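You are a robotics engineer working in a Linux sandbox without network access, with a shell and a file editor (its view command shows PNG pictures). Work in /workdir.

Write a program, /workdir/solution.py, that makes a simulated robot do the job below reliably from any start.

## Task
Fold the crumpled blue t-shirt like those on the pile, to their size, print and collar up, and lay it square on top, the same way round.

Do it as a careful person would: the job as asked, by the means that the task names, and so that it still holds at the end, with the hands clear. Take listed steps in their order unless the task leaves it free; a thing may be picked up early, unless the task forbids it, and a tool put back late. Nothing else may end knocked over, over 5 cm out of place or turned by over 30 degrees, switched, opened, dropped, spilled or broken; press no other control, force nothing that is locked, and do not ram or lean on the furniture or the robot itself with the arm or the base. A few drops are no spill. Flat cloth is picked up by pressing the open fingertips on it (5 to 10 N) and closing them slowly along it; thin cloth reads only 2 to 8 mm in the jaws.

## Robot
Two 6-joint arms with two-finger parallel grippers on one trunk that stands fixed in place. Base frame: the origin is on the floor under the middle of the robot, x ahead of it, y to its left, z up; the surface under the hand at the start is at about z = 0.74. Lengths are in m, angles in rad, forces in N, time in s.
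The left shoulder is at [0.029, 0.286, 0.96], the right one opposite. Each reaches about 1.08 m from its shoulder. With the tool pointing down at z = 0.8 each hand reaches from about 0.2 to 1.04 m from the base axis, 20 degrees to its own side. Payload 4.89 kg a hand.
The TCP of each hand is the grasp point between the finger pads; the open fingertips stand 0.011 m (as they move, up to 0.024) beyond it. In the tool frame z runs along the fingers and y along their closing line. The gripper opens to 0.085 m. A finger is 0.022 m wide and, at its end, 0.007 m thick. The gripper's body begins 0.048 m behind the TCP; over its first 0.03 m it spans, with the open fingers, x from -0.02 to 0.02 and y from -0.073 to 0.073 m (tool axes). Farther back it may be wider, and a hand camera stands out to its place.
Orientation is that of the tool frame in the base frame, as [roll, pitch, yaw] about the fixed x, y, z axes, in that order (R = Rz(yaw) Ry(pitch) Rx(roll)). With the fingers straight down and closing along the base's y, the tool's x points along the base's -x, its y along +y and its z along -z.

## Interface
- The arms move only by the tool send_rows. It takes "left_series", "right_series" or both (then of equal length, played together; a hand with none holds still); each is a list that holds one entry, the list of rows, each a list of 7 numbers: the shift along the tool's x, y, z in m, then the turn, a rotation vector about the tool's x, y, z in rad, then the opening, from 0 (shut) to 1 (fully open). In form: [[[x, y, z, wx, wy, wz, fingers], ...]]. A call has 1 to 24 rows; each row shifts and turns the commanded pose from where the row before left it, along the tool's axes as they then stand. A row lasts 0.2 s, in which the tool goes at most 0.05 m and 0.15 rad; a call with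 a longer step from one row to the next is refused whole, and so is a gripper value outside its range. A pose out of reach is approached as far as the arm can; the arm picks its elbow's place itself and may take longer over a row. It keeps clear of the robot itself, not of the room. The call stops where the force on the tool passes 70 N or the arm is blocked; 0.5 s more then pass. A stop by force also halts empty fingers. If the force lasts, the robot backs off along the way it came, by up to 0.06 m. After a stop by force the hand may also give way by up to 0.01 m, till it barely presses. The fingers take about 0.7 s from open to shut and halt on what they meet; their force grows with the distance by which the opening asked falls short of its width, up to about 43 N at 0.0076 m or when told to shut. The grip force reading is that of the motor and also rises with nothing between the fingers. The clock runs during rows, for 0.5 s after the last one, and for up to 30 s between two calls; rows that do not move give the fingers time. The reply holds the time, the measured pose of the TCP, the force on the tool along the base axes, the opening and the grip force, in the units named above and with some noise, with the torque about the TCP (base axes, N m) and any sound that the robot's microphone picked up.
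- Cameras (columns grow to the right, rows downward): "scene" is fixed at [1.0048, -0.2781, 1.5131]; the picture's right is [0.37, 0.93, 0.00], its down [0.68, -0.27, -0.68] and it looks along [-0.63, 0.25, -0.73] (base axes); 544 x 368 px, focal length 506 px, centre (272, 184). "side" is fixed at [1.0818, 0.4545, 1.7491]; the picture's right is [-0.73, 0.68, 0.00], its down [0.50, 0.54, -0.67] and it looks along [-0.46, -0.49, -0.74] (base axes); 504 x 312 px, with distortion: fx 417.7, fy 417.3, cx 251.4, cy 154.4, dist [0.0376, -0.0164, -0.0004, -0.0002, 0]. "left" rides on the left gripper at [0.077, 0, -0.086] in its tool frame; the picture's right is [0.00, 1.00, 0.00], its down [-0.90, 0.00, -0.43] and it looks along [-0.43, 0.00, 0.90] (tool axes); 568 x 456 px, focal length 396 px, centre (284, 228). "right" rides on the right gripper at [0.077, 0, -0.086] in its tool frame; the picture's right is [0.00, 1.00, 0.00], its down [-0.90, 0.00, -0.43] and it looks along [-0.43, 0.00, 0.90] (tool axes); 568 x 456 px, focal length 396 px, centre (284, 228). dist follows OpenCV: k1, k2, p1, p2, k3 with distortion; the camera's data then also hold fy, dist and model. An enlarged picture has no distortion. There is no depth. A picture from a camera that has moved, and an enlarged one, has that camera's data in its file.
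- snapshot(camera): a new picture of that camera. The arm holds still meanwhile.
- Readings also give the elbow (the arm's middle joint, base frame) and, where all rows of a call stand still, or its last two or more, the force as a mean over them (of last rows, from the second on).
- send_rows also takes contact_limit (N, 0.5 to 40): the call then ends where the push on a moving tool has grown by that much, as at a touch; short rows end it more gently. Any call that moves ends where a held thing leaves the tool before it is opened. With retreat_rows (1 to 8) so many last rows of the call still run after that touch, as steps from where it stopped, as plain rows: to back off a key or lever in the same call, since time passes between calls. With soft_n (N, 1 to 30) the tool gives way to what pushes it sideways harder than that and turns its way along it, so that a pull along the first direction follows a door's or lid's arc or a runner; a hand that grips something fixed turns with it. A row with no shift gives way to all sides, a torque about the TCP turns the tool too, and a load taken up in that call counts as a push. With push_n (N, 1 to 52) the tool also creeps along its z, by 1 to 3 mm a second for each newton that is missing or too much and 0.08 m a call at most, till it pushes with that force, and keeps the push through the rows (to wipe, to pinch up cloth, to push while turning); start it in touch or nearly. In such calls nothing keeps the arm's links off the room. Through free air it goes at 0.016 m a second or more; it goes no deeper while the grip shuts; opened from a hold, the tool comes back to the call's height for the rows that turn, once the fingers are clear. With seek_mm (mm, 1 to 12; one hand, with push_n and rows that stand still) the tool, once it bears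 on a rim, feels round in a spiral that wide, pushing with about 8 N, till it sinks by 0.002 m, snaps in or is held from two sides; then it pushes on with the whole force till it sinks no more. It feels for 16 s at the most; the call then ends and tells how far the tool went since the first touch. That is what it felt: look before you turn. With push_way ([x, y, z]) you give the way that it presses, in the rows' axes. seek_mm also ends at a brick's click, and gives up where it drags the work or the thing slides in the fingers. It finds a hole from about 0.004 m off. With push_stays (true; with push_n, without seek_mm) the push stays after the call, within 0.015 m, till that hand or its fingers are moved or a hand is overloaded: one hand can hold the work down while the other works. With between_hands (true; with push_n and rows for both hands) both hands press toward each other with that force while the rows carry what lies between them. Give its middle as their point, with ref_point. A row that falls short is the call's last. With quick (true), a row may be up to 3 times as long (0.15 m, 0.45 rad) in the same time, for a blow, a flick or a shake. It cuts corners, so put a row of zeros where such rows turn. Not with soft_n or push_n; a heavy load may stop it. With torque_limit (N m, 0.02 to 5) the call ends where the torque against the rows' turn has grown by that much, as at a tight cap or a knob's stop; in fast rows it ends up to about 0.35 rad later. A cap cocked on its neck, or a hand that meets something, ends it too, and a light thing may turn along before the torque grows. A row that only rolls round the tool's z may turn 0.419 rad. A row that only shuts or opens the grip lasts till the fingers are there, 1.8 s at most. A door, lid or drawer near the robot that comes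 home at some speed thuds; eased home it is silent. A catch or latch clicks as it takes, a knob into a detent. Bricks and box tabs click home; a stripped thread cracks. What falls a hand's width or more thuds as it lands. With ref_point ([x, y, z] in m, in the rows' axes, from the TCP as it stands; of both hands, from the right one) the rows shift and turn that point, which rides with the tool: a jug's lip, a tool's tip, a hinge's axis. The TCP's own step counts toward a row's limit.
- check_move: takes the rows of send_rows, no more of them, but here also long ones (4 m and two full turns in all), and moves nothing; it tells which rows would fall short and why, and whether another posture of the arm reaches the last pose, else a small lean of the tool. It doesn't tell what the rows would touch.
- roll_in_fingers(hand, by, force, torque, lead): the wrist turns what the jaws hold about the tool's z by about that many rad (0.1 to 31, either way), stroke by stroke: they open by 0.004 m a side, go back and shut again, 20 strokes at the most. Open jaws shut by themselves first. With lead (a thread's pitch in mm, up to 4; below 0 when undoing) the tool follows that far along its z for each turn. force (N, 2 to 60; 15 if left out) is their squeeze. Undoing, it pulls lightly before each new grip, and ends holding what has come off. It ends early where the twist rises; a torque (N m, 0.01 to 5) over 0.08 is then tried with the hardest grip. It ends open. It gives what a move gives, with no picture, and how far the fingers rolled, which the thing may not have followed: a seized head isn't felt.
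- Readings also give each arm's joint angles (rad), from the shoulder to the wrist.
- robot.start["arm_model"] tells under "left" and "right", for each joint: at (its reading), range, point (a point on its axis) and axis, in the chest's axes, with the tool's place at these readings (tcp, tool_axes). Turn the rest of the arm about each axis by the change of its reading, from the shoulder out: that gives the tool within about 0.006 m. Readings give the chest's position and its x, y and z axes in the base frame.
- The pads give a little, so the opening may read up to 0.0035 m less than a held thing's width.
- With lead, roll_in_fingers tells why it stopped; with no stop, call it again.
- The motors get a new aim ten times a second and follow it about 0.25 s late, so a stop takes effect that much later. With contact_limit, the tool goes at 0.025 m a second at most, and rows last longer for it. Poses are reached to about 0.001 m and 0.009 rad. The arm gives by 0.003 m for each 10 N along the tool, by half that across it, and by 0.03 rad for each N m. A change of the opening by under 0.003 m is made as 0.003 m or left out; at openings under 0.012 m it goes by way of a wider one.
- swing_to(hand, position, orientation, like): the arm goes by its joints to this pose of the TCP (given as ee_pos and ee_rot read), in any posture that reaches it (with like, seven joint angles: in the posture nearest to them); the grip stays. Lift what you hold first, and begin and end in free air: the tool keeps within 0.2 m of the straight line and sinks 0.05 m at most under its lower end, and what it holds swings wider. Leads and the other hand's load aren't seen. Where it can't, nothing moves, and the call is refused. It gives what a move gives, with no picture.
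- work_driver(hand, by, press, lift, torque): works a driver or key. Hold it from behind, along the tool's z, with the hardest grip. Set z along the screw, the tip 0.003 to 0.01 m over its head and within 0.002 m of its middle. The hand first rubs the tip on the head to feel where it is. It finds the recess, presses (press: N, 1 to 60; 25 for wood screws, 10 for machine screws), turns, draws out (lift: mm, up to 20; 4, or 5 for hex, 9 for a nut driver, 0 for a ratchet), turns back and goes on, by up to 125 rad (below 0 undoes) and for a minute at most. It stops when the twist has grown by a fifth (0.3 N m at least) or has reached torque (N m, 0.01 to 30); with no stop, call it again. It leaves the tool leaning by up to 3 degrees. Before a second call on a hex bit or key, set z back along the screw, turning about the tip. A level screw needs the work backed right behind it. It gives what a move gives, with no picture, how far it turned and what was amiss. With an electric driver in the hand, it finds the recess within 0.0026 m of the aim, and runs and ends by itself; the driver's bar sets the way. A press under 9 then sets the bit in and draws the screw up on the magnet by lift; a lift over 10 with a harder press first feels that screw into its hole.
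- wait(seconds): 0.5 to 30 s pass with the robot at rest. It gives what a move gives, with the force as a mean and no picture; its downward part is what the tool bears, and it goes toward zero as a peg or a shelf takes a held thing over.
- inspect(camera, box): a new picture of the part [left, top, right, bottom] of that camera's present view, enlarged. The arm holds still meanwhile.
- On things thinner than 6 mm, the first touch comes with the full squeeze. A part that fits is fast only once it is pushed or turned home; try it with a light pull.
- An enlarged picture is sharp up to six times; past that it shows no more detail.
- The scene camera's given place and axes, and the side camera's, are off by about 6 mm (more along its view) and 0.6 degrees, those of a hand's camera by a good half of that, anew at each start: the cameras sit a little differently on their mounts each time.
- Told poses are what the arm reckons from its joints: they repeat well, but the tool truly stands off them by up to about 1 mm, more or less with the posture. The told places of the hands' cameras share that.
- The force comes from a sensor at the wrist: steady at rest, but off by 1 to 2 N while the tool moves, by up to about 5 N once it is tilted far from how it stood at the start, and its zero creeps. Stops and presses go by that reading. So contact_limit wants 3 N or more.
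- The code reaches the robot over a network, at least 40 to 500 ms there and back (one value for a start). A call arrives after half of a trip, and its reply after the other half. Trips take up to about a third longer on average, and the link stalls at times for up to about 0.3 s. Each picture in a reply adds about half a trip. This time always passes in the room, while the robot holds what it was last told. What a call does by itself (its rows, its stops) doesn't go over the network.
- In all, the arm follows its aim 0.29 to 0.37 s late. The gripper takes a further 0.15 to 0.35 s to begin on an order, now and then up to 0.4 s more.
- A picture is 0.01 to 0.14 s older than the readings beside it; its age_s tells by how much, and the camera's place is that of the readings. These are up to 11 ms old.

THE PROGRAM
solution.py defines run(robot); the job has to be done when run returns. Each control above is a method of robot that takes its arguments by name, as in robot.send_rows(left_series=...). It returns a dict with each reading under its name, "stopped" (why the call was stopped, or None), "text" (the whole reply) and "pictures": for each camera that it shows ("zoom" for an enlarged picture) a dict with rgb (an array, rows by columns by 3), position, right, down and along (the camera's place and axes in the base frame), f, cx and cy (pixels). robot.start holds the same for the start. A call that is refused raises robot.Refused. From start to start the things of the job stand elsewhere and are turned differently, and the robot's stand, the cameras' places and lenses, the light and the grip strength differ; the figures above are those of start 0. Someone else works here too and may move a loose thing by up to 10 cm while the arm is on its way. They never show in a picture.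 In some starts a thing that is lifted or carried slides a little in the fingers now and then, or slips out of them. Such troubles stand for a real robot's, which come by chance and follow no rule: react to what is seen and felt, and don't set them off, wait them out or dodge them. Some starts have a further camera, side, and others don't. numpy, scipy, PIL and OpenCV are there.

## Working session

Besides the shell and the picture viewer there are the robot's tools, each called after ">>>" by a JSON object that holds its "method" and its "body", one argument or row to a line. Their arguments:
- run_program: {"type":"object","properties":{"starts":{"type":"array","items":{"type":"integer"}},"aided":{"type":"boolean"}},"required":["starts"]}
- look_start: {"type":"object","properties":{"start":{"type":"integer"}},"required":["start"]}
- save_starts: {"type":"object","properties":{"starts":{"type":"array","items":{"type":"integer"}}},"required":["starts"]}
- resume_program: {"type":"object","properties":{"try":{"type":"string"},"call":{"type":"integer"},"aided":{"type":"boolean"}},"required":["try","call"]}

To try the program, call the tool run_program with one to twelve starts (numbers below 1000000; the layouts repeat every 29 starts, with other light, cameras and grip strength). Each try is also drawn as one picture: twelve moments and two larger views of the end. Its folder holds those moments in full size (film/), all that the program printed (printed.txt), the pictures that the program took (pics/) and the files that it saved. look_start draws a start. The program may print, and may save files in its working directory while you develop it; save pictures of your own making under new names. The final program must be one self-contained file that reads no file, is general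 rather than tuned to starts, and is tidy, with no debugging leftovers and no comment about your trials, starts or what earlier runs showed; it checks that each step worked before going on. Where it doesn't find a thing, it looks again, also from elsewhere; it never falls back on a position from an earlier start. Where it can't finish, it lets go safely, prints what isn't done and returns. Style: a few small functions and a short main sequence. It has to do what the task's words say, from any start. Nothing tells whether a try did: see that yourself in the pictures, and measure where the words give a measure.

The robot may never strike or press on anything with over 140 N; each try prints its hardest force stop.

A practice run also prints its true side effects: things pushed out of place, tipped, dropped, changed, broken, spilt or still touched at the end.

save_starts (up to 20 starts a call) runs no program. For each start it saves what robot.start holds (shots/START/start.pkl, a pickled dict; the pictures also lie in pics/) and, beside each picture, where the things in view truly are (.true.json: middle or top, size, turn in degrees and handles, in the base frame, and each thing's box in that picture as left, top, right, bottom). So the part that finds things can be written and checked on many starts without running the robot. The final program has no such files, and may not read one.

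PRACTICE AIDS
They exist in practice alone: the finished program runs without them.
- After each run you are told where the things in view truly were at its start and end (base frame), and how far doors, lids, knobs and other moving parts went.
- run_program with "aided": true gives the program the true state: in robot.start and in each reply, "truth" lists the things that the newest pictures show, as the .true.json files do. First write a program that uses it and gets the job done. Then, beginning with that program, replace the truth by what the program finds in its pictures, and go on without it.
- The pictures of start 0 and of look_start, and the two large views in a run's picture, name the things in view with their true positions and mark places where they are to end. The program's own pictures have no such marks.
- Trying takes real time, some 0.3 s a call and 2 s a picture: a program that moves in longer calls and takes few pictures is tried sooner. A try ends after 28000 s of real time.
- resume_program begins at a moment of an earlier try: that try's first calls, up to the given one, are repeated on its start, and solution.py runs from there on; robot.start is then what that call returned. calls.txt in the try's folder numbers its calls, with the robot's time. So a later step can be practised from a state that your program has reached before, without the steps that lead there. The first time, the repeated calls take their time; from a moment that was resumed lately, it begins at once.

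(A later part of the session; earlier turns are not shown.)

```bash
cd /workdir; wc -l src/main.py; sed -n 1,420p src/main.py
```

```text
722 src/main.py
"""Fold the crumpled t-shirt like those on the pile and lay it on top of them."""
from collections import namedtuple

import cv2
import numpy as np
from scipy.spatial.transform import Rotation

HANDS = ("left", "right")
OTHER = {"left": "right", "right": "left"}
SIDE = {"left": 1, "right": -1}
TABLE = 0.74
OPEN = 0.085    # the fingers' widest gap
BITE = 0.028    # so much of a cloth's edge goes between the fingers
TIP = 0.024     # from the TCP to the shut fingertips
CELL = 0.002    # of the maps seen from above
GRID = np.stack(np.meshgrid(np.arange(0.1, 1.4, CELL), np.arange(-1.1, 1.1, CELL), indexing="ij"), -1)

# Half the outline of a flat t-shirt about its middle: toward the hem, toward the side.
HALF_SHIRT = np.array([(-0.24, 0.06), (-0.195, 0.15), (-0.13, 0.26), (-0.045, 0.215),
                       (-0.05, 0.172), (0.09, 0.172), (0.23, 0.172)])
SHIRT = np.vstack([HALF_SHIRT, HALF_SHIRT[::-1] * (1, -1)])

Aim = namedtuple("Aim", "xy z yaw gap tilt", defaults=(None, None, 0))
Pick = namedtuple("Pick", "xy out")    # a spot to pinch, and the way from it to the cloth's edge
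View = namedtuple("View", "cloth logo table")
Pile = namedtuple("Pile", "frame length width top logo")
Desk = namedtuple("Desk", "top pile site")


class Setback(Exception):
    """A step did not work."""


class Missed(Setback):
    """The fingers shut on nothing."""


def require(condition, trouble):
    if not condition:
        raise Setback(trouble)


def norm(vector):
    return np.linalg.norm(vector, axis=-1)


class Frame:
    """An origin on the table with an axis u, and v to the left of it."""

    def __init__(self, origin, axis):
        self.origin, self.u = np.asarray(origin, float), axis / norm(axis)
        self.v = np.array([-self.u[1], self.u[0]])
        self.yaw = np.arctan2(self.u[1], self.u[0])

    def at(self, along, across):
        return self.origin + np.multiply.outer(along, self.u) + np.multiply.outer(across, self.v)

    def local(self, points):
        return (points - self.origin) @ self.u, (points - self.origin) @ self.v


# ---------------------------------------------------------------- moving

class Arms:
    """Moves the fingertips of both hands; a tool points down and leans outward only to reach."""

    def __init__(self, robot):
        self.robot, self.state = robot, robot.start
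        chest = np.array(robot.start["chest position"])
        self.shoulder = {h: chest + robot.start["arm_model"][h]["point"][0] for h in HANDS}
        self.gap = {h: OPEN for h in HANDS}
        self.aim_error = {h: np.zeros(2) for h in HANDS}    # of the hand's camera: ahead, to the left

    def reach(self, hand, xy):
        return norm(xy - self.shoulder[hand][:2])

    def pose(self, hand):
        return np.array(self.state[hand + "_ee_pos"]), Rotation.from_euler("xyz", self.state[hand + "_ee_rot"])

    def place(self, hand):
        """Where the fingertips are."""
        position, turn = self.pose(hand)
        fingers = turn.apply([0, 0, 1])
        tip = position + TIP * fingers - [0, 0, 0.011 * norm(fingers[:2])]
        _, _, z, w = (turn * Rotation.from_rotvec([0, np.pi, 0])).as_quat()
        return Aim(tip[:2], tip[2], 2 * np.arctan(z / w), self.gap[hand])

    def holds(self, hand):
        return self.gap[hand] == 0 and self.state[hand + "_finger_gap"] > 0.001

    def tool_pose(self, hand, xy, z, yaw, tilt):
        """The pose that puts the fingertips there, with the least lean that the arm needs for it."""
        out = (xy - self.shoulder[hand][:2]) / self.reach(hand, xy)
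        lean = np.linspace(0, 1.1, 221)
        wrist = np.hypot(np.sqrt(max(self.reach(hand, xy) ** 2 - 0.127 ** 2, 0)) - 0.267 * np.sin(lean) - 0.1 * np.cos(lean),
                         z - self.shoulder[hand][2] + 0.267 * np.cos(lean) - 0.1 * np.sin(lean))
        lean = lean[np.argmin(np.maximum(wrist, 0.8))]
        turn = Rotation.from_rotvec([lean * out[1], -lean * out[0], 0]) * Rotation.from_euler("xyz", [tilt, np.pi, yaw])
        return np.array([*xy, z + 0.011 * np.sin(lean)]) - turn.apply([0, 0, TIP]), turn

    def path(self, hands, stops, speed):
        """Poses and gaps of the hands, about a row apart, on straight lines through the stops."""
        here = {h: np.hstack(self.place(h)) for h in hands}
        path = [{h: (*self.pose(h), self.gap[h]) for h in hands}]
        for stop in stops:
            there = dict(here)
            for h, (xy, z, yaw, gap, tilt) in stop.items():
                out = xy - self.shoulder[h][:2]
                there[h] = np.array([*xy, z, np.arctan2(out[1], out[0]) if yaw is None else yaw,
                                     here[h][4] if gap is None else gap, tilt])
            count = max(max(norm(there[h][:3] - here[h][:3]) / (0.2 * speed), abs(there[h][3] - here[h][3]) / 0.13)
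                        for h in hands)
            for share in np.linspace(0, 1, int(count) + 2)[1:]:
                between = {h: here[h] + share * (there[h] - here[h]) for h in hands}
                path.append({h: (*self.tool_pose(h, p[:2], p[2], p[3], p[5]), p[4]) for h, p in between.items()})
            here = there
        return path

    def move(self, *stops, speed=0.22, rest=0):
        """Goes through the stops (hand: Aim), then stands still for so many rows."""
        hands = [h for h in HANDS if any(h in stop for stop in stops)]
        held = [h for h in hands if self.holds(h)]
        path = self.path(hands, stops, speed)
        rows = [row for a, b in zip(path, path[1:] + path[-1:] * rest) for row in rows_between(a, b)]
        rows += rows[-1:] * (rest - 1)
        for first in range(0, len(rows), 24):
            part = rows[first:first + 24]
            self.send({h: [row[h][0] for row in part] for h in hands})
            for h in hands:
                require(h not in held or self.holds(h), f"the cloth slipped out of the {h} hand")
                require(norm(self.pose(h)[0] - part[-1][h][1]) < 0.025, f"the {h} hand fell short")

    def grip(self, hands, gap, rest=0, **options):
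        self.send({h: [[0] * 6 + [self.gap[h] / OPEN]] * rest + [[0] * 6 + [gap / OPEN]] for h in hands}, **options)

    def send(self, rows, **options):
        try:
            self.state = self.robot.send_rows(**{h + "_series": [r] for h, r in rows.items()}, **options)
        except self.robot.Refused as refusal:
            raise Setback(str(refusal))
        self.gap.update({h: r[-1][6] * OPEN for h, r in rows.items()})
        require(not self.state["stopped"], self.state["stopped"])

    def travel(self, first, *stops):
        """As move, but an idle hand makes way, and low hands first go straight up."""
        for hand, aim in list(first.items()):
            idle = OTHER[hand]
            if idle not in first and not self.holds(idle):
                first = {**first, idle: Aim(np.array([0.45, SIDE[idle] * max(0.3, SIDE[idle] * aim.xy[1] + 0.38)]), 1.05)}
        low = {h: self.place(h) for h in first if self.place(h).z < TABLE + 0.09}
        rise = [{h: p._replace(z=p.z + 0.06) for h, p in low.items()}] if low else []
        self.move(*rise, first, *stops)


def rows_between(start, end):
    """Rows (hand: the row and the position it leads to) that keep within a row's limits."""
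    shift = {h: end[h][0] - start[h][0] for h in start}
    turn = {h: (start[h][1].inv() * end[h][1]).as_rotvec() for h in start}
    count = 1 + int(max(max(norm(shift[h]) / 0.0495, norm(turn[h]) / 0.148) for h in start))
    for i in range(count):
        row = {}
        for h, (position, rotation, _) in start.items():
            axes = rotation * Rotation.from_rotvec(turn[h] * i / count)
            numbers = [*axes.inv().apply(shift[h] / count), *turn[h] / count, np.clip(end[h][2] / OPEN, 0, 1)]
            row[h] = [float(n) for n in numbers], position + shift[h] * (i + 1) / count
        yield row


# ---------------------------------------------------------------- seeing

def see(picture, height=TABLE + 0.004):
    """Maps of what the picture shows, taken to lie at that height. Colours count against the table's."""
    rgb = cv2.GaussianBlur(picture["rgb"].astype(np.float32), (0, 0), 0.8) + 4
    warmth = np.log(rgb[..., 0] / rgb[..., 2])
    warmth -= np.percentile(warmth[(rgb.max(2) > 40) & (warmth < 0.75)], 85)
    light = rgb[..., 2] / np.median(rgb[..., 2][abs(warmth) < 0.05])
    ray = np.dstack([GRID, np.full(GRID.shape[:2], height)]) - picture["position"]
    depth = np.maximum(ray @ picture["along"], 1e-3)
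    column = (picture["cx"] + picture["f"] * (ray @ picture["right"]) / depth).astype(np.float32)
    row = (picture["cy"] + picture["f"] * (ray @ picture["down"]) / depth).astype(np.float32)
    warmth, light = (cv2.remap(image, column, row, cv2.INTER_LINEAR) for image in (warmth, light))
    DEV['ortho'] = cv2.remap(picture["rgb"], column, row, cv2.INTER_LINEAR)  #dev
    blue = morph((warmth < -0.55) & (light > 0.2), cv2.MORPH_OPEN, 0.002)
    white = (warmth < -0.2) & (light > 0.85) & morph(blue, cv2.MORPH_DILATE, 0.016)
    logo = morph((warmth > 0.4) & (light > 0.1), cv2.MORPH_CLOSE, 0.012)
    table = morph((abs(warmth) < 0.11) & (light > 0.4), cv2.MORPH_OPEN, 0.02)
    return View(morph(blue | white | logo, cv2.MORPH_CLOSE, 0.004), logo, table)


def morph(mask, operation, radius):
    size = 2 * round(radius / CELL) + 1
    return cv2.morphologyEx(mask.astype(np.uint8), operation, cv2.getStructuringElement(cv2.MORPH_ELLIPSE, (size, size))) > 0


def outlines(mask):
    """The outlines of a map's patches, largest first."""
    found, _ = cv2.findContours(mask.astype(np.uint8), cv2.RETR_EXTERNAL, cv2.CHAIN_APPROX_NONE)
    return sorted((GRID[c[:, 0, 1], c[:, 0, 0]] for c in found), key=area, reverse=True)


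def area(outline):
    return cv2.contourArea(outline.astype(np.float32))


def cells(points):
    return np.round((points - GRID[0, 0]) / CELL).astype(np.int32)


def filled(outline):
    return cv2.fillPoly(np.zeros(GRID.shape[:2], np.uint8), [cells(outline)[:, ::-1]], 1) > 0


def box(points, toward):
    """The least rectangle round the points: its frame, with u as near that direction as may be, length and width."""
    middle, _, angle = cv2.minAreaRect(points.astype(np.float32))
    angles = np.radians(angle + 90 * np.arange(4))
    axes = np.column_stack([np.cos(angles), np.sin(angles)])
    frame = Frame(middle, axes[np.argmax(axes @ toward)])
    return frame, *np.ptp(frame.local(points), axis=1)


def covered(pile, margin):
    along, across = pile.frame.local(GRID)
    return (abs(along) < pile.length / 2 + margin) & (abs(across) < pile.width / 2 + margin)


def find_packets(view, top):
    """Folded shirts in view. The logo lies nearer the fold than the collar, so u points to the collar."""
    patches = outlines(morph(filled_all(view.cloth), cv2.MORPH_OPEN, 0.04))
    for logo in outlines(view.logo):
        middle, radius = cv2.minEnclosingCircle(logo.astype(np.float32))
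        if radius < 0.03 or area(logo) < 0.65 * np.pi * radius ** 2:
            continue
        middle = GRID[filled(logo)].mean(0)
        for patch in patches:
            frame, length, width = box(patch, GRID[filled(patch)].mean(0) - middle)
            if filled(patch)[tuple(cells(middle))] and max(length, width) < 0.33 and area(patch) > 0.75 * length * width:
                along, across = frame.local(GRID[view.cloth & morph(filled(patch), cv2.MORPH_DILATE, 0.02)])
                along = along[abs(across) < width / 3]
                yield Pile(Frame(frame.at((along.min() + along.max()) / 2, 0), frame.u), np.ptp(along), width, top, middle)


def filled_all(mask):
    return np.any([filled(outline) for outline in outlines(mask)[:4]] + [mask], axis=0)


def picture_of(arms, hand, xy, z=1.27, yaw=0.0):
    """A picture of that spot from above."""
    ahead = Frame((0, 0), np.array([np.cos(yaw), np.sin(yaw)]))
    arms.travel({hand: Aim(xy - (0.36 * (z + 0.11 - TABLE) - 0.077) * ahead.u, z, yaw, OPEN)})
    picture = arms.robot.snapshot(camera=hand)["pictures"][hand]
    return {**picture, "position": np.subtract(picture["position"], [*ahead.at(*arms.aim_error[hand]), 0])}


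def nearer(arms, xy):
    return min(HANDS, key=lambda hand: arms.reach(hand, xy))


def measure_pile(arms, pile):
    """Two pictures from above give the pile's height, then its outline at that height."""
    hand = nearer(arms, pile.frame.origin)
    pictures, logos = [], []
    for across in (0.06, -0.06):
        pictures.append(picture_of(arms, hand, pile.frame.at(0, across), 1.12, pile.frame.yaw))
        found = packet_near(pictures[-1], pile)
        logos.append(found.logo)
    slopes = [(p["position"][:2] - logo) / (p["position"][2] - pile.top) for p, logo in zip(pictures, logos)]
    parallax = slopes[0] - slopes[1]
    pile = pile._replace(top=pile.top + (logos[1] - logos[0]) @ parallax / (parallax @ parallax))
    a, b = (packet_near(picture, pile) for picture in pictures)
    pile = Pile(Frame((a.frame.origin + b.frame.origin) / 2, a.frame.u + b.frame.u),
                (a.length + b.length) / 2, (a.width + b.width) / 2, pile.top, (a.logo + b.logo) / 2)
    note('pile', pile.frame.origin, np.degrees(pile.frame.yaw), pile.length, pile.width, pile.top, pile.frame.local(pile.logo))  #dev
    show('pile', pile.frame.origin, [corners_of(*pile[:3])], half=0.2)  #dev
    return pile


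def packet_near(picture, pile):
    found = [p for p in find_packets(see(picture, pile.top), pile.top) if norm(p.frame.origin - pile.frame.origin) < 0.16]
    require(found, "the pile is not where it was")
    return found[0]


def survey(arms):
    """Finds the table, the pile and the loose shirt, and plans where to work."""
    table, cloth, piles = (np.zeros(GRID.shape[:2], bool),) * 2 + ([],)
    for x, y in ((0.42, 0.3), (0.3, 0.25), (0.55, 0.2), (0.45, 0.45)):
        arms.travel({h: Aim(np.array([x, SIDE[h] * y]), 1.34, 0.0, OPEN) for h in HANDS})
        for hand in HANDS:
            picture = arms.robot.snapshot(camera=hand)["pictures"][hand]
            view = see(picture)
            for patch in outlines(view.table)[:1]:
                table = table | filled(patch)
            cloth = cloth | view.cloth
            piles += find_packets(see(picture, TABLE + 0.04), TABLE + 0.04)
        if piles:
            top = filled(cv2.convexHull(GRID[table].astype(np.float32))[:, 0])
            pile = max(piles, key=lambda p: min(p.length, p.width))
            loose = outlines(cloth & top & ~covered(pile, 0.05))
            if loose and area(loose[0]) > 0.01:
                pile = measure_pile(arms, pile)
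                return Desk(top, pile, plan_site(arms, top, pile)), loose[0].mean(0)
    raise Setback("the shirt and the pile were not both found")


def plan_site(arms, top, pile):
    """Where the flat shirt lies clear of the pile and the table's edge, with little stretch of the arms."""
    free = np.pad(top & ~covered(pile, 0.02), 1).astype(np.uint8)
    edges = box(GRID[top], np.array([1, 0]))[0]
    spots = GRID[230:-150:5, 150:-150:5].reshape(-1, 2)
    shirt = edges.at(*np.vstack([SHIRT, SHIRT / 2, SHIRT * (1, 0), SHIRT * (-0.9, 0.9)]).T) - edges.origin
    under = cells(spots[:, None] + shirt).clip(0, np.array(top.shape) - 1) + 1
    room = cv2.distanceTransform(free, cv2.DIST_L2, 5)[under[..., 0], under[..., 1]].min(1) * CELL
    strain = np.max([arms.reach(h, spots + edges.at(0.22, SIDE[h] * 0.06) - edges.origin) for h in HANDS], 0)
    best = np.argmin(strain + 3 * np.maximum(strain - 0.92, 0) - 2 * np.minimum(room, 0.06) + 9 * (room < 0.02))
    require(room[best] >= 0.02, "there is no room to spread the shirt")
    note('site', spots[best], np.degrees(edges.yaw), strain[best], room[best])  #dev
    return Frame(spots[best], edges.u)


def find_shirt(arms, desk, xy=None, turn=0):
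    """The outline of the shirt near that spot, and whether its print shows."""
    xy = desk.site.origin if xy is None else xy
    for _ in range(3):
        view = see(picture_of(arms, nearer(arms, xy), xy, yaw=desk.site.yaw + turn))
        patches = outlines(view.cloth & desk.top & ~covered(desk.pile, 0.012))
        require(patches and area(patches[0]) > 0.01, "the shirt is not in view")
        middle = (patches[0].min(0) + patches[0].max(0)) / 2
        if norm(middle - xy) < 0.15:
            break
        xy = middle
    return patches[0], (view.logo & filled(patches[0])).sum() * CELL ** 2 > 0.002


def calibrate(arms, desk):
    """The flat shirt seems to shift as the camera turns; that tells how far off the camera's aim is."""
    hand = nearer(arms, desk.site.origin)
    turn = -SIDE[hand]
    turned, straight = (complex(*GRID[filled(find_shirt(arms, desk, turn=t)[0])].mean(0)) for t in (turn, 0))
    error = (turned - straight) / (np.exp(1j * turn) - 1) / np.exp(1j * desk.site.yaw)
    note('aim', error.real, error.imag)  #dev
    if abs(error) < 0.02:
        arms.aim_error[hand] += (error.real, error.imag)


def corner(outline, direction, bite=0.025):
    """The pick that far inside the outline's farthest point in that direction."""
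    tip = outline[np.argmax(outline @ direction)]
    out = tip - GRID[filled(outline) & (norm(GRID - tip) < 0.05)].mean(0)
    return Pick(tip - bite * out / norm(out), out / norm(out))


def rim(outline, xy, out, bite=BITE):
    """The pick that far inside the place where a line from that spot leaves the outline."""
    along, across = Frame(xy, out).local(outline)
    require(np.any(abs(across) < 0.006), "the shirt's edge is not where it should be")
    return Pick(xy + (along[abs(across) < 0.006].max() - bite) * out, out)


def hem_corner(outline, frame, hand):
    """The pick at the hem's corner on that hand's side, with the shirt's side edge between the fingers."""
    tip = Frame(*corner(outline, frame.u + 0.8 * SIDE[hand] * frame.v, 0))
    end, out = (tip.u - SIDE[hand] * tip.v) / np.sqrt(2), (tip.u + SIDE[hand] * tip.v) / np.sqrt(2)
    return rim(outline, tip.origin - 0.018 * end, out)


def sleeve_end(outline, frame, hand):
    return rim(outline, frame.at(-0.12, 0), SIDE[hand] * frame.v)


# ---------------------------------------------------------------- handling cloth

def shutting_along(way, near):
    """The yaw, nearest the given one, at which the fingers shut along that way."""
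    return near + (np.arctan2(way[1], way[0]) - near) % np.pi - np.pi / 2


def pinch(arms, desk, picks, gap=0.042, tilt=0.0):
    """Presses one fingertip on the cloth (hand: Pick), and sweeps the edge in to it with the other.

    On many layers, a tilt keeps the sweeping fingertip down on the table."""
    aims, rows = {}, {}
    for h, (xy, out) in picks.items():
        arm = Frame(xy, xy - arms.shoulder[h][:2])
        if arms.reach(h, xy) > 0.9:
            out = arm.v * np.sign(arm.v @ out)
        require(not covered(desk.pile, 0.022)[tuple(cells(np.array([xy, xy + gap * out])).T)].any(),
                "the shirt lies too near the pile")
        yaw = shutting_along(out, arm.yaw - 0.3 * SIDE[h])
        inward = np.sign(out[0] * np.sin(yaw) - out[1] * np.cos(yaw))
        aims[h] = Aim(xy + gap / 2 * out, TABLE + 0.06, yaw, gap, -inward * tilt)
        rows[h] = [[0, float(step * inward * gap / 6), step * tilt * gap / 3 * VAR['dz'], 0, 0, 0, share * gap / OPEN] for step, share in
                   ((0, 1), (0, 1), (0, 1), (1, 0.67), (1, 0.33), (1, 0), (0, 0))]
    arms.travel(aims, {h: aim._replace(z=TABLE + 0.008 + 0.025 * tilt) for h, aim in aims.items()})
    arms.send(rows, push_n=7)
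    snap(arms, picks)  #dev
    note('gaps', [arms.state[h + '_finger_gap'] * 1000 for h in picks])  #dev
    if not all(arms.holds(h) for h in picks):
        arms.grip(picks, gap)
        raise Missed("the fingers missed the cloth")


def retried(step):
    """After a miss, the step begins again with a fresh look."""
    def again(*args):
        for _ in range(2):
            try:
                return step(*args)
            except Missed as miss:
                print(miss)
                note('MISS')  #dev
        return step(*args)
    return again


def release(arms, ways):
    """Lets go, and tips the pinched ends over in those directions as the fingers rise."""
    arms.grip(ways, 0.028)
    places = {h: arms.place(h) for h in ways}
    arms.move({h: Aim(xy + 0.04 * ways[h], z + 0.006, yaw) for h, (xy, z, yaw, *_) in places.items()}, speed=0.1)
```

View /workdir/runs/026_start22/pics/000_scene.png

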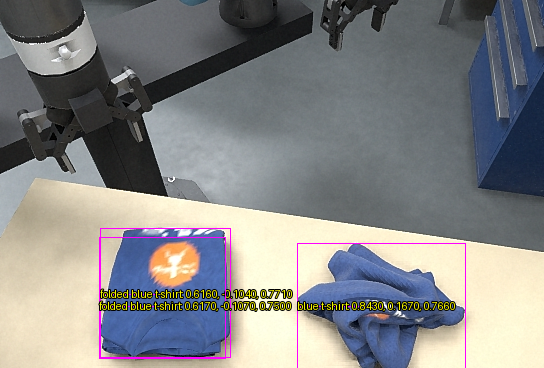

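```bash
cd /workdir; sed -n 420,722p src/main.py; cat src/v.py; cat tools/dev.py; cat tools/build.py
```

```text
    arms.move({h: Aim(xy + 0.04 * ways[h], z + 0.006, yaw) for h, (xy, z, yaw, *_) in places.items()}, speed=0.1)


def abreast(frame, along, span, z, square=False):
    """Aims side by side; square turns the fingers to shut along the frame."""
    return {h: Aim(frame.at(along, SIDE[h] * span / 2), z, frame.yaw - SIDE[h] * np.pi / 2 if square else None)
            for h in HANDS}


def stretch(arms, site, along, z, span, step):
    """Lifts the cloth and parts the hands till it is taut between them; gives that span."""
    arms.travel(abreast(site, along, span, z))
    slack = np.inf
    while True:
        arms.move(abreast(site, along, span, z), rest=2)
        pull = np.subtract(arms.state["right_mean force"], arms.state["left_mean force"])[:2] @ site.v
        slack = min(slack, pull)
        note('stretch', span, pull)  #dev
        if pull > slack + 2.5:
            return span
        span += step
        require(span < 0.65, "the shirt does not come taut")


def lay(arms, site, start, end, span, hang):
    """Brushes the hanging cloth down on the table between those places along the site, and lets go."""
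    way = np.sign(end - start)
    arms.move(abreast(site, start, span, TABLE + hang + 0.03),
              abreast(site, start + 0.05 * way, span, TABLE + hang - 0.05),
              abreast(site, end - 0.08 * way, span, TABLE + 0.06),
              abreast(site, end, span - 0.008, TABLE + 0.012))
    release(arms, {h: SIDE[h] * site.v for h in HANDS})


def fold_over(arms, picks, ends, height, way):
    """Carries the pinched spots over to their ends in arcs, and lets go."""
    stops = []
    for share in np.linspace(0, 1, 9)[1:]:
        stops.append({})
        for h, (xy, _) in picks.items():
            yaw = arms.place(h).yaw
            turn = shutting_along(way, yaw) - yaw
            stops[-1][h] = Aim(xy + (ends[h] - xy) * (1 - np.cos(np.pi * share)) / 2,
                               TABLE + height * share + 0.42 * norm(ends[h] - xy) * np.sin(np.pi * share),
                               yaw + share * turn * (abs(turn) < 0.9))
    arms.move(*stops, speed=0.16)
    release(arms, {h: way for h in picks})


# ---------------------------------------------------------------- spreading

@retried
def pick_tip(arms, desk, xy):
    """Pinches an outstanding tip: one on the left, or on the right of a shirt spread face up. Gives the hand."""
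    outline, face_up = find_shirt(arms, desk, xy)
    outward = outline - GRID[filled(outline)].mean(0)
    side = -1 if face_up and area(outline) > 0.1 else 1
    merit = norm(outward) + 0.4 * side * outward @ desk.site.v - covered(desk.pile, 0.05)[tuple(cells(outline).T)]
    tip = corner(outline, outward[np.argmax(merit)])
    show('heap', outline.mean(0), [outline], [tip.xy])  #dev
    hand = "left" if arms.reach("left", tip.xy) < 0.95 else "right"
    pinch(arms, desk, {hand: tip})
    return hand


def trail(arms, site, hand):
    """Lets the shirt hang from the hand, then draws it out so that its lowest corner lies on the table."""
    foot = site.at(-0.08, -SIDE[hand] * 0.1)
    arms.move({hand: arms.place(hand)._replace(z=max(arms.place(hand).z, TABLE + 0.25))})
    arms.travel({hand: Aim(foot, TABLE + 0.6)})
    arms.move({hand: Aim(foot + 0.03 * SIDE[hand] * site.v, TABLE + 0.53)},
              {hand: Aim(site.at(-0.03, SIDE[hand] * 0.25), TABLE + 0.3)})
    return foot


@retried
def pick_tail(arms, desk, hand, foot):
    """Pinches the end of the trail with that hand; gives its distance from the other hand."""
    held = arms.place(OTHER[hand])
    view = see(picture_of(arms, hand, foot + 0.05 * SIDE[hand] * desk.site.v, 1.12))
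    patches = outlines(view.cloth & desk.top & ~covered(desk.pile, 0.012) & (norm(GRID - foot) < 0.35))
    require(patches, "the shirt's lowest corner is not in view")
    tip = corner(patches[0], foot - held.xy, 0.022)
    show('tail', foot, [patches[0]], [tip.xy])  #dev
    pinch(arms, desk, {hand: tip})
    return np.hypot(norm(tip.xy - held.xy), held.z - TABLE)


def lay_by_ends(arms, desk, hand):
    """A shirt hung by a cuff or a hem corner has the corner opposite, or the other cuff, lowest."""
    for _ in range(3):
        foot = trail(arms, desk.site, hand)
        span = pick_tail(arms, desk, OTHER[hand], foot)
        span = stretch(arms, desk.site, 0.08, TABLE + 0.39, span - 0.02, 0.024)
        if span > 0.46:
            return lay(arms, desk.site, 0.2, -0.19, span - 0.02, 0.35)
        arms.move(abreast(desk.site, 0.05, 0.25, TABLE + 0.3))
        arms.grip([hand], 0.04)
        arms.move({hand: Aim(desk.site.at(-0.1, SIDE[hand] * 0.4), TABLE + 0.3)})
        hand = OTHER[hand]
    raise Setback("no two opposite corners were found")


def find_hem(outline, site):
    """Picks at the corners of the hem, if that lies straight along the far side."""
    ends = [outline[np.argmax(outline @ (site.u + 0.8 * SIDE[h] * site.v))] for h in HANDS]
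    hem = Frame(np.mean(ends, 0), np.array([[0, 1], [-1, 0]]) @ (ends[0] - ends[1]))
    along, across = hem.local(outline)
    width = norm(ends[0] - ends[1])
    body = filled(outline)[tuple(cells(hem.at(*np.mgrid[-0.15:-0.025:0.01, -0.12:0.12:0.01])).T)]
    note('hem?', width, along.max(), body.mean(), np.degrees(hem.yaw - site.yaw), np.ptp(across[along > -0.12]))  #dev
    if 0.27 < width < 0.37 and along.max() < 0.025 and body.mean() > 0.95 and np.ptp(across[along > -0.12]) < 0.39:
        return {h: hem_corner(outline, hem, h) for h in HANDS}


@retried
def lay_by_cuffs(arms, desk):
    """Unless the hem shows, the shirt lies as a triangle: one cuff is its peak, the other an end of its base."""
    site = desk.site
    outline, _ = find_shirt(arms, desk, site.at(-0.03, 0))
    show('triangle', site.origin, [outline])  #dev
    if find_hem(outline, site):
        return
    cuffs = max(([corner(outline, site.v - 0.5 * site.u), corner(outline, site.u - 0.9 * site.v)],
                 [corner(outline, site.u + 0.9 * site.v), corner(outline, -site.v - 0.5 * site.u)]),
                key=lambda pair: norm(pair[0].xy - pair[1].xy))
    span = norm(cuffs[0].xy - cuffs[1].xy)
    note('cuffs', span)  #dev
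    require(span > 0.41, "the second sleeve does not show")
    pinch(arms, desk, dict(zip(HANDS, cuffs)))
    span = stretch(arms, site, 0.1, TABLE + 0.4, span - 0.05, 0.024)
    lay(arms, site, 0.22, -0.19, span - 0.02, 0.36)


@retried
def lay_by_hem(arms, desk):
    site = desk.site
    outline, _ = find_shirt(arms, desk)
    hem = find_hem(outline, site)
    show('hem', site.origin, [outline], [p.xy for p in (hem or {}).values()])  #dev
    require(hem, "the hem does not show")
    pinch(arms, desk, hem)
    span = stretch(arms, site, -0.15, TABLE + 0.5, norm(hem["left"].xy - hem["right"].xy) - 0.025, 0.012)
    lay(arms, site, max(-0.33, 0.28 - site.origin[0]), 0.21, span - 0.006, 0.45)


def body_frame(outline, frame, start, end):
    """The middle of the shirt with u along its two straight sides, and its length and width."""
    lines = [edge_line(outline, frame, side, start, end) for side in (1, -1)]
    frame = Frame((lines[0].origin + lines[1].origin) / 2, lines[0].u + lines[1].u)
    along, across = frame.local(outline)
    hem = np.median(along[(abs(across) < 0.07) & (along > along.mean())])
    width = np.subtract(*(frame.local(line.at((start + end) / 2, 0))[1] for line in lines))
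    note('body', width, hem - along.min(), np.degrees(lines[0].yaw), np.degrees(lines[1].yaw))  #dev
    return Frame(frame.at((hem + along.min()) / 2, 0), frame.u), hem - along.min(), width


def flat_frame(outline, site):
    """The middle of the flat shirt with u toward its hem."""
    along = site.local(outline)[0]
    frame, length, _ = body_frame(outline, box(outline[along > along.max() - 0.24], site.u)[0], -0.1, 0.08)
    return Frame(frame.at(length / 2 - 0.23, 0), frame.u)


def edge_line(outline, frame, side, start, end):
    """The straight line through that side of the outline between two places along the frame."""
    along, across = frame.local(outline)
    edge = (along > start) & (along < end) & (side * across > 0)
    require(edge.sum() > 20, "the shirt has no straight side")
    slope, offset = np.polyfit(along[edge], across[edge], 1)
    return Frame(frame.at(0, offset), frame.u + slope * frame.v)


def misfit(outline, frame):
    """Areas: of the body that the outline lacks, and of the outline beyond a flat shirt's."""
    cloth, shirt = filled(outline), filled(frame.at(*SHIRT.T))
    body = morph(shirt, cv2.MORPH_ERODE, 0.012) & (abs(frame.local(GRID)[1]) < 0.155)
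    return (body & ~cloth).sum() * CELL ** 2, (cloth & ~morph(shirt, cv2.MORPH_DILATE, 0.03)).sum() * CELL ** 2


def spread(arms, desk, xy):
    """Lays the shirt flat and face down, with its collar toward the robot; gives its outline and frame."""
    lay_by_ends(arms, desk, pick_tip(arms, desk, xy))
    lay_by_cuffs(arms, desk)
    for _ in range(3):
        lay_by_hem(arms, desk)
        outline, face_up = find_shirt(arms, desk)
        frame = flat_frame(outline, desk.site)
        lacking, beyond = misfit(outline, frame)
        note('misfit', lacking * 1e4, beyond * 1e4, face_up)  #dev
        show('flat', desk.site.origin, [outline, frame.at(*SHIRT.T)])  #dev
        require(not face_up, "the shirt lies face up")
        if lacking < 0.001 and beyond < 0.001:
            return outline, frame
    raise Setback("the shirt does not lie flat")


# ---------------------------------------------------------------- folding

def brush(arms, crease, hand):
    """Strokes the sleeve's end, which may lie doubled back, flat toward the middle."""
    start, end = crease.at(-0.125, -SIDE[hand] * np.array([0.018, 0.16]))
    yaw = shutting_along(crease.v, crease.yaw)
    arms.move({hand: Aim(start, TABLE + 0.06, yaw, 0.014)}, {hand: Aim(start, TABLE + VAR['bz'], yaw)},
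              {hand: Aim((start + end) / 2, TABLE + VAR['bz'] + 0.004, yaw)}, {hand: Aim(end, TABLE + 0.03, yaw)}, speed=0.12)


@retried
def fold_in(arms, desk, hand, find, crease, flat, height):
    outline, _ = find_shirt(arms, desk)
    pick = find(outline, crease, hand)
    along, across = crease.local(find(flat, crease, hand).xy)
    if find is hem_corner:
        across = crease.local(pick.xy)[1]
        note('hem out', SIDE[hand] * across + BITE)  #dev
    end = crease.at(along, SIDE[hand] * 0.008 - across)
    show('side', desk.site.origin, [outline, crease.at(np.array([-0.3, 0.3]), np.zeros(2))], [pick.xy, end])  #dev
    if SIDE[hand] * across > 0:
        pinch(arms, desk, {hand: pick})
        fold_over(arms, {hand: pick}, {hand: end}, height, -SIDE[hand] * crease.v)


def fold_side(arms, desk, outline, crease, hand):
    """Turns that hand's side of the shirt in over the crease: the sleeve, then the hem's corner if it lags."""
    for find, height in ((sleeve_end, 0.022), (hem_corner, 0.014)):
        fold_in(arms, desk, hand, find, crease, outline, height)


def fold_sides(arms, desk):
    calibrate(arms, desk)
    outline, _ = find_shirt(arms, desk)
    frame = flat_frame(outline, desk.site)
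    note('flat at', frame.at(0.23, 0.172), frame.at(0.23, -0.172))  #dev
    for hand in ("right", "left"):
        fold_side(arms, desk, outline, Frame(frame.at(0, SIDE[hand] * desk.pile.width / 2), frame.u), hand)


@retried
def fold_in_half(arms, desk):
    """Lays the collar on the hem."""
    outline, _ = find_shirt(arms, desk)
    strip, length, width = body_frame(outline, box(outline, desk.site.u)[0], -0.18, 0.08)
    note('strip', length, width, np.ptp(strip.local(outline)[1]), area(outline) / length, np.degrees(strip.yaw))  #dev
    sides = {h: rim(outline, strip.at(0.06 - length / 2, 0), SIDE[h] * strip.v, 0.02) for h in HANDS}
    picks = {h: rim(outline, sides[h].xy, -strip.u, 0.032) for h in HANDS}
    ends = {h: strip.at(*np.multiply(strip.local(picks[h].xy), (-1, 1.02))) for h in HANDS}
    show('strip', strip.origin, [corners_of(strip, length, desk.pile.width)], [p.xy for p in picks.values()] + list(ends.values()))  #dev
    pinch(arms, desk, picks, 0.048, VAR['tilt'])
    fold_over(arms, picks, ends, 0.026, strip.u)
    return strip.at(length / 4, 0)


@retried
def stack(arms, desk, xy):
    """Lifts the packet by the ends of its fold, and brushes it down on the pile."""
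    pile = measure_pile(arms, desk.pile)
    hand = nearer(arms, pile.frame.origin)
    view = see(picture_of(arms, hand, xy, 1.12), TABLE + 0.012)
    patches = outlines(view.cloth & desk.top & ~covered(pile, 0.012))
    require(patches, "the folded shirt is not in view")
    packet, length, width = box(patches[0], desk.site.u)
    note('packet', length, width, area(patches[0]) / length / width)  #dev
    span = width - 0.044
    picks = {h: rim(patches[0], packet.at(0, SIDE[h] * span / 2), -packet.u, 0.032) for h in HANDS}
    note('spine', [packet.local(p.xy)[0] for p in picks.values()], np.degrees(packet.yaw))  #dev
    show('packet', packet.origin, [corners_of(packet, length, width)], [p.xy for p in picks.values()], half=0.2)  #dev
    pinch(arms, desk, picks, 0.05, VAR['tilt'])
    arms.move(abreast(packet, -0.07, span, TABLE + 0.12, True),
              abreast(packet, 0.05, span, pile.top + length + 0.02, True),
              abreast(pile.frame, 0.15, span, pile.top + length + 0.02, True), speed=0.16, rest=2)
    cams(arms)  #dev
    arms.move(*(abreast(pile.frame, along, span, pile.top + height, True) for along, height in
                ((0.12, length - 0.03), (0.04, length - 0.08), (-0.06, 0.07), (0.034 - length / 2, 0.028))), speed=0.12)
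    arms.grip(HANDS, 0.034)
    view = see(picture_of(arms, hand, pile.frame.origin, 1.12, pile.frame.yaw), pile.top + 0.015)
    show('final', pile.frame.origin, [corners_of(*pile[:3])], [pile.logo], half=0.2)  #dev
    cams(arms)  #dev


def let_go(arms):
    """Puts down whatever the hands hold."""
    holding = [h for h in HANDS if arms.holds(h)]
    if holding:
        arms.move({h: arms.place(h)._replace(z=min(arms.place(h).z, TABLE + 0.12)) for h in holding})
    arms.grip(HANDS, 0.04)


def run(robot):
    robot = Spy(robot)  #dev
    arms = Arms(robot)
    try:
        desk, xy = survey(arms)
        for attempt in range(2):  #dev
            try:  #dev
                flat = spread(arms, desk, xy); break  #dev
            except Setback as setback:  #dev
                note('SETBACK', str(setback)); let_go(arms); xy = None  #dev
        else: return  #dev
        fold_sides(arms, desk)
        stack(arms, desk, fold_in_half(arms, desk))
    except Setback as setback:
        print("not done:", setback)
        note('SETBACK', str(setback))  #dev
VAR.update(snap=1,half='hem',left=0.12,right=0.07)
VARS={16:dict(half='collar',left=0.07,right=0.12),24:dict(half='collar',left=0,right=0),12:dict(left=0.07,right=0.12),21:dict(left=0,right=0),5:dict(),0:dict()}
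import time as _time, pickle as _pickle
class Spy:
    """development wrapper: logs every call (and the truth when aided) to log.txt"""
    def __init__(s, robot):
        s._r=robot; s.start=robot.start; s.Refused=robot.Refused; s.f=open('log.txt','a'); s.n=0; s.truth=None; s.t0=_time.time()
        s._truth(robot.start)
        p=np.r_[robot.start['left_ee_pos'],robot.start['right_ee_pos']]; DEV['layout']=min(LAYOUT,key=lambda k:np.linalg.norm(p-LAYOUT[k])); VAR.update(VARS.get(DEV['layout'],{})); s.log('>> layout',DEV['layout'],VAR)
    def _truth(s,r):
        for th in r.get('truth') or []:
            if th['name']=='blue t-shirt':
                s.truth=th; s.log('      truth own',th['own_corners'],'neck',th['neck'],'open',th['lies_open'],'top',th['top_z'],{k:v for k,v in th.items() if k not in('name','centre','corners','top_z','own_corners','lies_open','neck','box')})
    def log(s,*a): print(*a,file=s.f,flush=True)
    def __getattr__(s,name):
        fn=getattr(s._r,name)
        def call(**kw):
            t=_time.time(); r=fn(**kw); s.n+=1
            opt={k:v for k,v in kw.items() if not k.endswith('series')}
            hs=[h for h in('left','right') if h+'_series' in kw or kw.get('hand')==h]
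            txt=' | '.join(f"{h[0].upper()} {r[h+'_ee_pos']} F{r[h+'_contact_force']} gap {r[h+'_finger_gap']} {r[h+'_grip_force']}" for h in hs if h+'_ee_pos' in r)
            n=[len(kw[h+'_series'][0]) for h in hs if h+'_series' in kw]
            s.log(f"#{s.n} t={r.get('t')} real={_time.time()-t:.0f}/{_time.time()-s.t0:.0f} {name} {n[:1] or ''} {opt or ''} {'STOP:'+str(r['stopped']) if r.get('stopped') else ''} {txt}")
            extra=[l for l in r.get('text','').split('\n') if l and not l.startswith(('t:','left_','right_','chest','left joints','right joints'))]
            if extra: s.log('      note',' / '.join(extra)[:400])
            s._truth(r)
            return r
        return call
DEV={'n':0,'log':None}
def note(*a):
    with open('log.txt','a') as f: print('>>',*[np.round(x,3).tolist() if isinstance(x,(float,np.floating,np.ndarray,tuple,list)) else x for x in a],file=f)
def show(name,mid,lines=(),points=(),half=0.36):
    im=np.clip(DEV['ortho']*1.3,0,255).astype(np.uint8);k=1 if half>0.4 else 2
    im=cv2.resize(im,None,fx=k,fy=k,interpolation=cv2.INTER_CUBIC)
    px=lambda p:np.round(((np.asarray(p)-GRID[0,0])/CELL+0.5)*k-0.5).astype(np.int32)[...,::-1]
    for l,c in zip(lines,[(255,0,0),(0,200,0),(255,255,0),(255,0,255)]*3): cv2.polylines(im,[np.ascontiguousarray(px(l))],True,c,1)
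    for p in points: cv2.circle(im,tuple(int(v) for v in px(p)),4,(255,255,255),1)
    c,r=px(mid);h=int(half/CELL*k);im=np.pad(im,((h,h),(h,h),(0,0)))[r:r+2*h,c:c+2*h][::-1,::-1]
    DEV['n']+=1;cv2.imwrite('d%02d_%s.png'%(DEV['n'],name),im[:,:,::-1])
def corners_of(F,l,w): return F.at(np.array([1,1,-1,-1])*l/2,np.array([1,-1,-1,1])*w/2)
LAYOUT={0: [0.534, 0.173, 1.08, 0.696, -0.342, 1.041], 1: [0.587, 0.318, 1.092, 0.612, -0.133, 1.034], 2: [0.576, 0.308, 1.057, 0.555, -0.078, 1.005], 3: [0.44, 0.527, 1.061, 0.56, 0.022, 1.068], 4: [0.534, 0.172, 1.031, 0.675, -0.343, 1.071], 5: [0.618, 0.276, 1.106, 0.587, -0.2, 1.0], 6: [0.588, 0.188, 1.033, 0.689, -0.314, 1.04], 7: [0.577, 0.281, 1.003, 0.546, -0.297, 1.006], 8: [0.647, 0.321, 1.061, 0.523, -0.201, 1.074], 9: [0.544, 0.135, 1.008, 0.508, -0.36, 1.052], 10: [0.559, 0.487, 1.054, 0.558, -0.052, 1.008], 11: [0.534, 0.173, 1.005, 0.592, -0.275, 1.01], 12: [0.59, 0.414, 1.077, 0.578, -0.192, 1.085], 13: [0.524, 0.199, 1.032, 0.507, -0.24, 1.076], 14: [0.434, 0.565, 1.093, 0.618, -0.018, 1.008], 15: [0.674, 0.44, 1.082, 0.547, -0.124, 1.074], 16: [0.606, 0.18, 1.026, 0.603, -0.346, 1.094], 17: [0.554, 0.084, 1.036, 0.527, -0.497, 1.018], 18: [0.533, 0.171, 1.091, 0.62, -0.264, 1.088], 19: [0.557, 0.06, 1.037, 0.418, -0.499, 1.081], 20: [0.539, 0.153, 1.005, 0.552, -0.217, 1.031], 21: [0.55, 0.109, 1.081, 0.54, -0.298, 1.102], 22: [0.515, 0.359, 1.027, 0.55, -0.105, 1.074], 23: [0.573, 0.184, 1.009, 0.602, -0.41, 1.022], 24: [0.648, 0.263, 1.046, 0.537, -0.284, 1.072], 25: [0.538, 0.156, 1.076, 0.675, -0.242, 1.027], 26: [0.568, 0.257, 1.009, 0.562, -0.237, 1.042], 27: [0.56, 0.003, 1.061, 0.51, -0.571, 1.057], 28: [0.534, 0.389, 1.054, 0.55, -0.108, 1.035]}
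VAR={};VARS={}
def snap(arms,hands):
    if VAR.get('snap'):
        for h in hands: arms.robot.snapshot(camera=h)
def cams(arms):
    if VAR.get('snap'):
        for c in ('scene','side'):
            if c in arms.robot.start['pictures']: arms.robot.snapshot(camera=c)
import sys,re
src=open('/workdir/src/main.py').read()
if 'final' in sys.argv:
    src=''.join(l for l in src.splitlines(True) if '#dev' not in l)
else:
    src+='\n'+open('/workdir/tools/dev.py').read()
    for f in sys.argv[1:]: src+='\n'+open(f).read()
open('/workdir/solution.py','w').write(src)
compile(src,'solution.py','exec')
```

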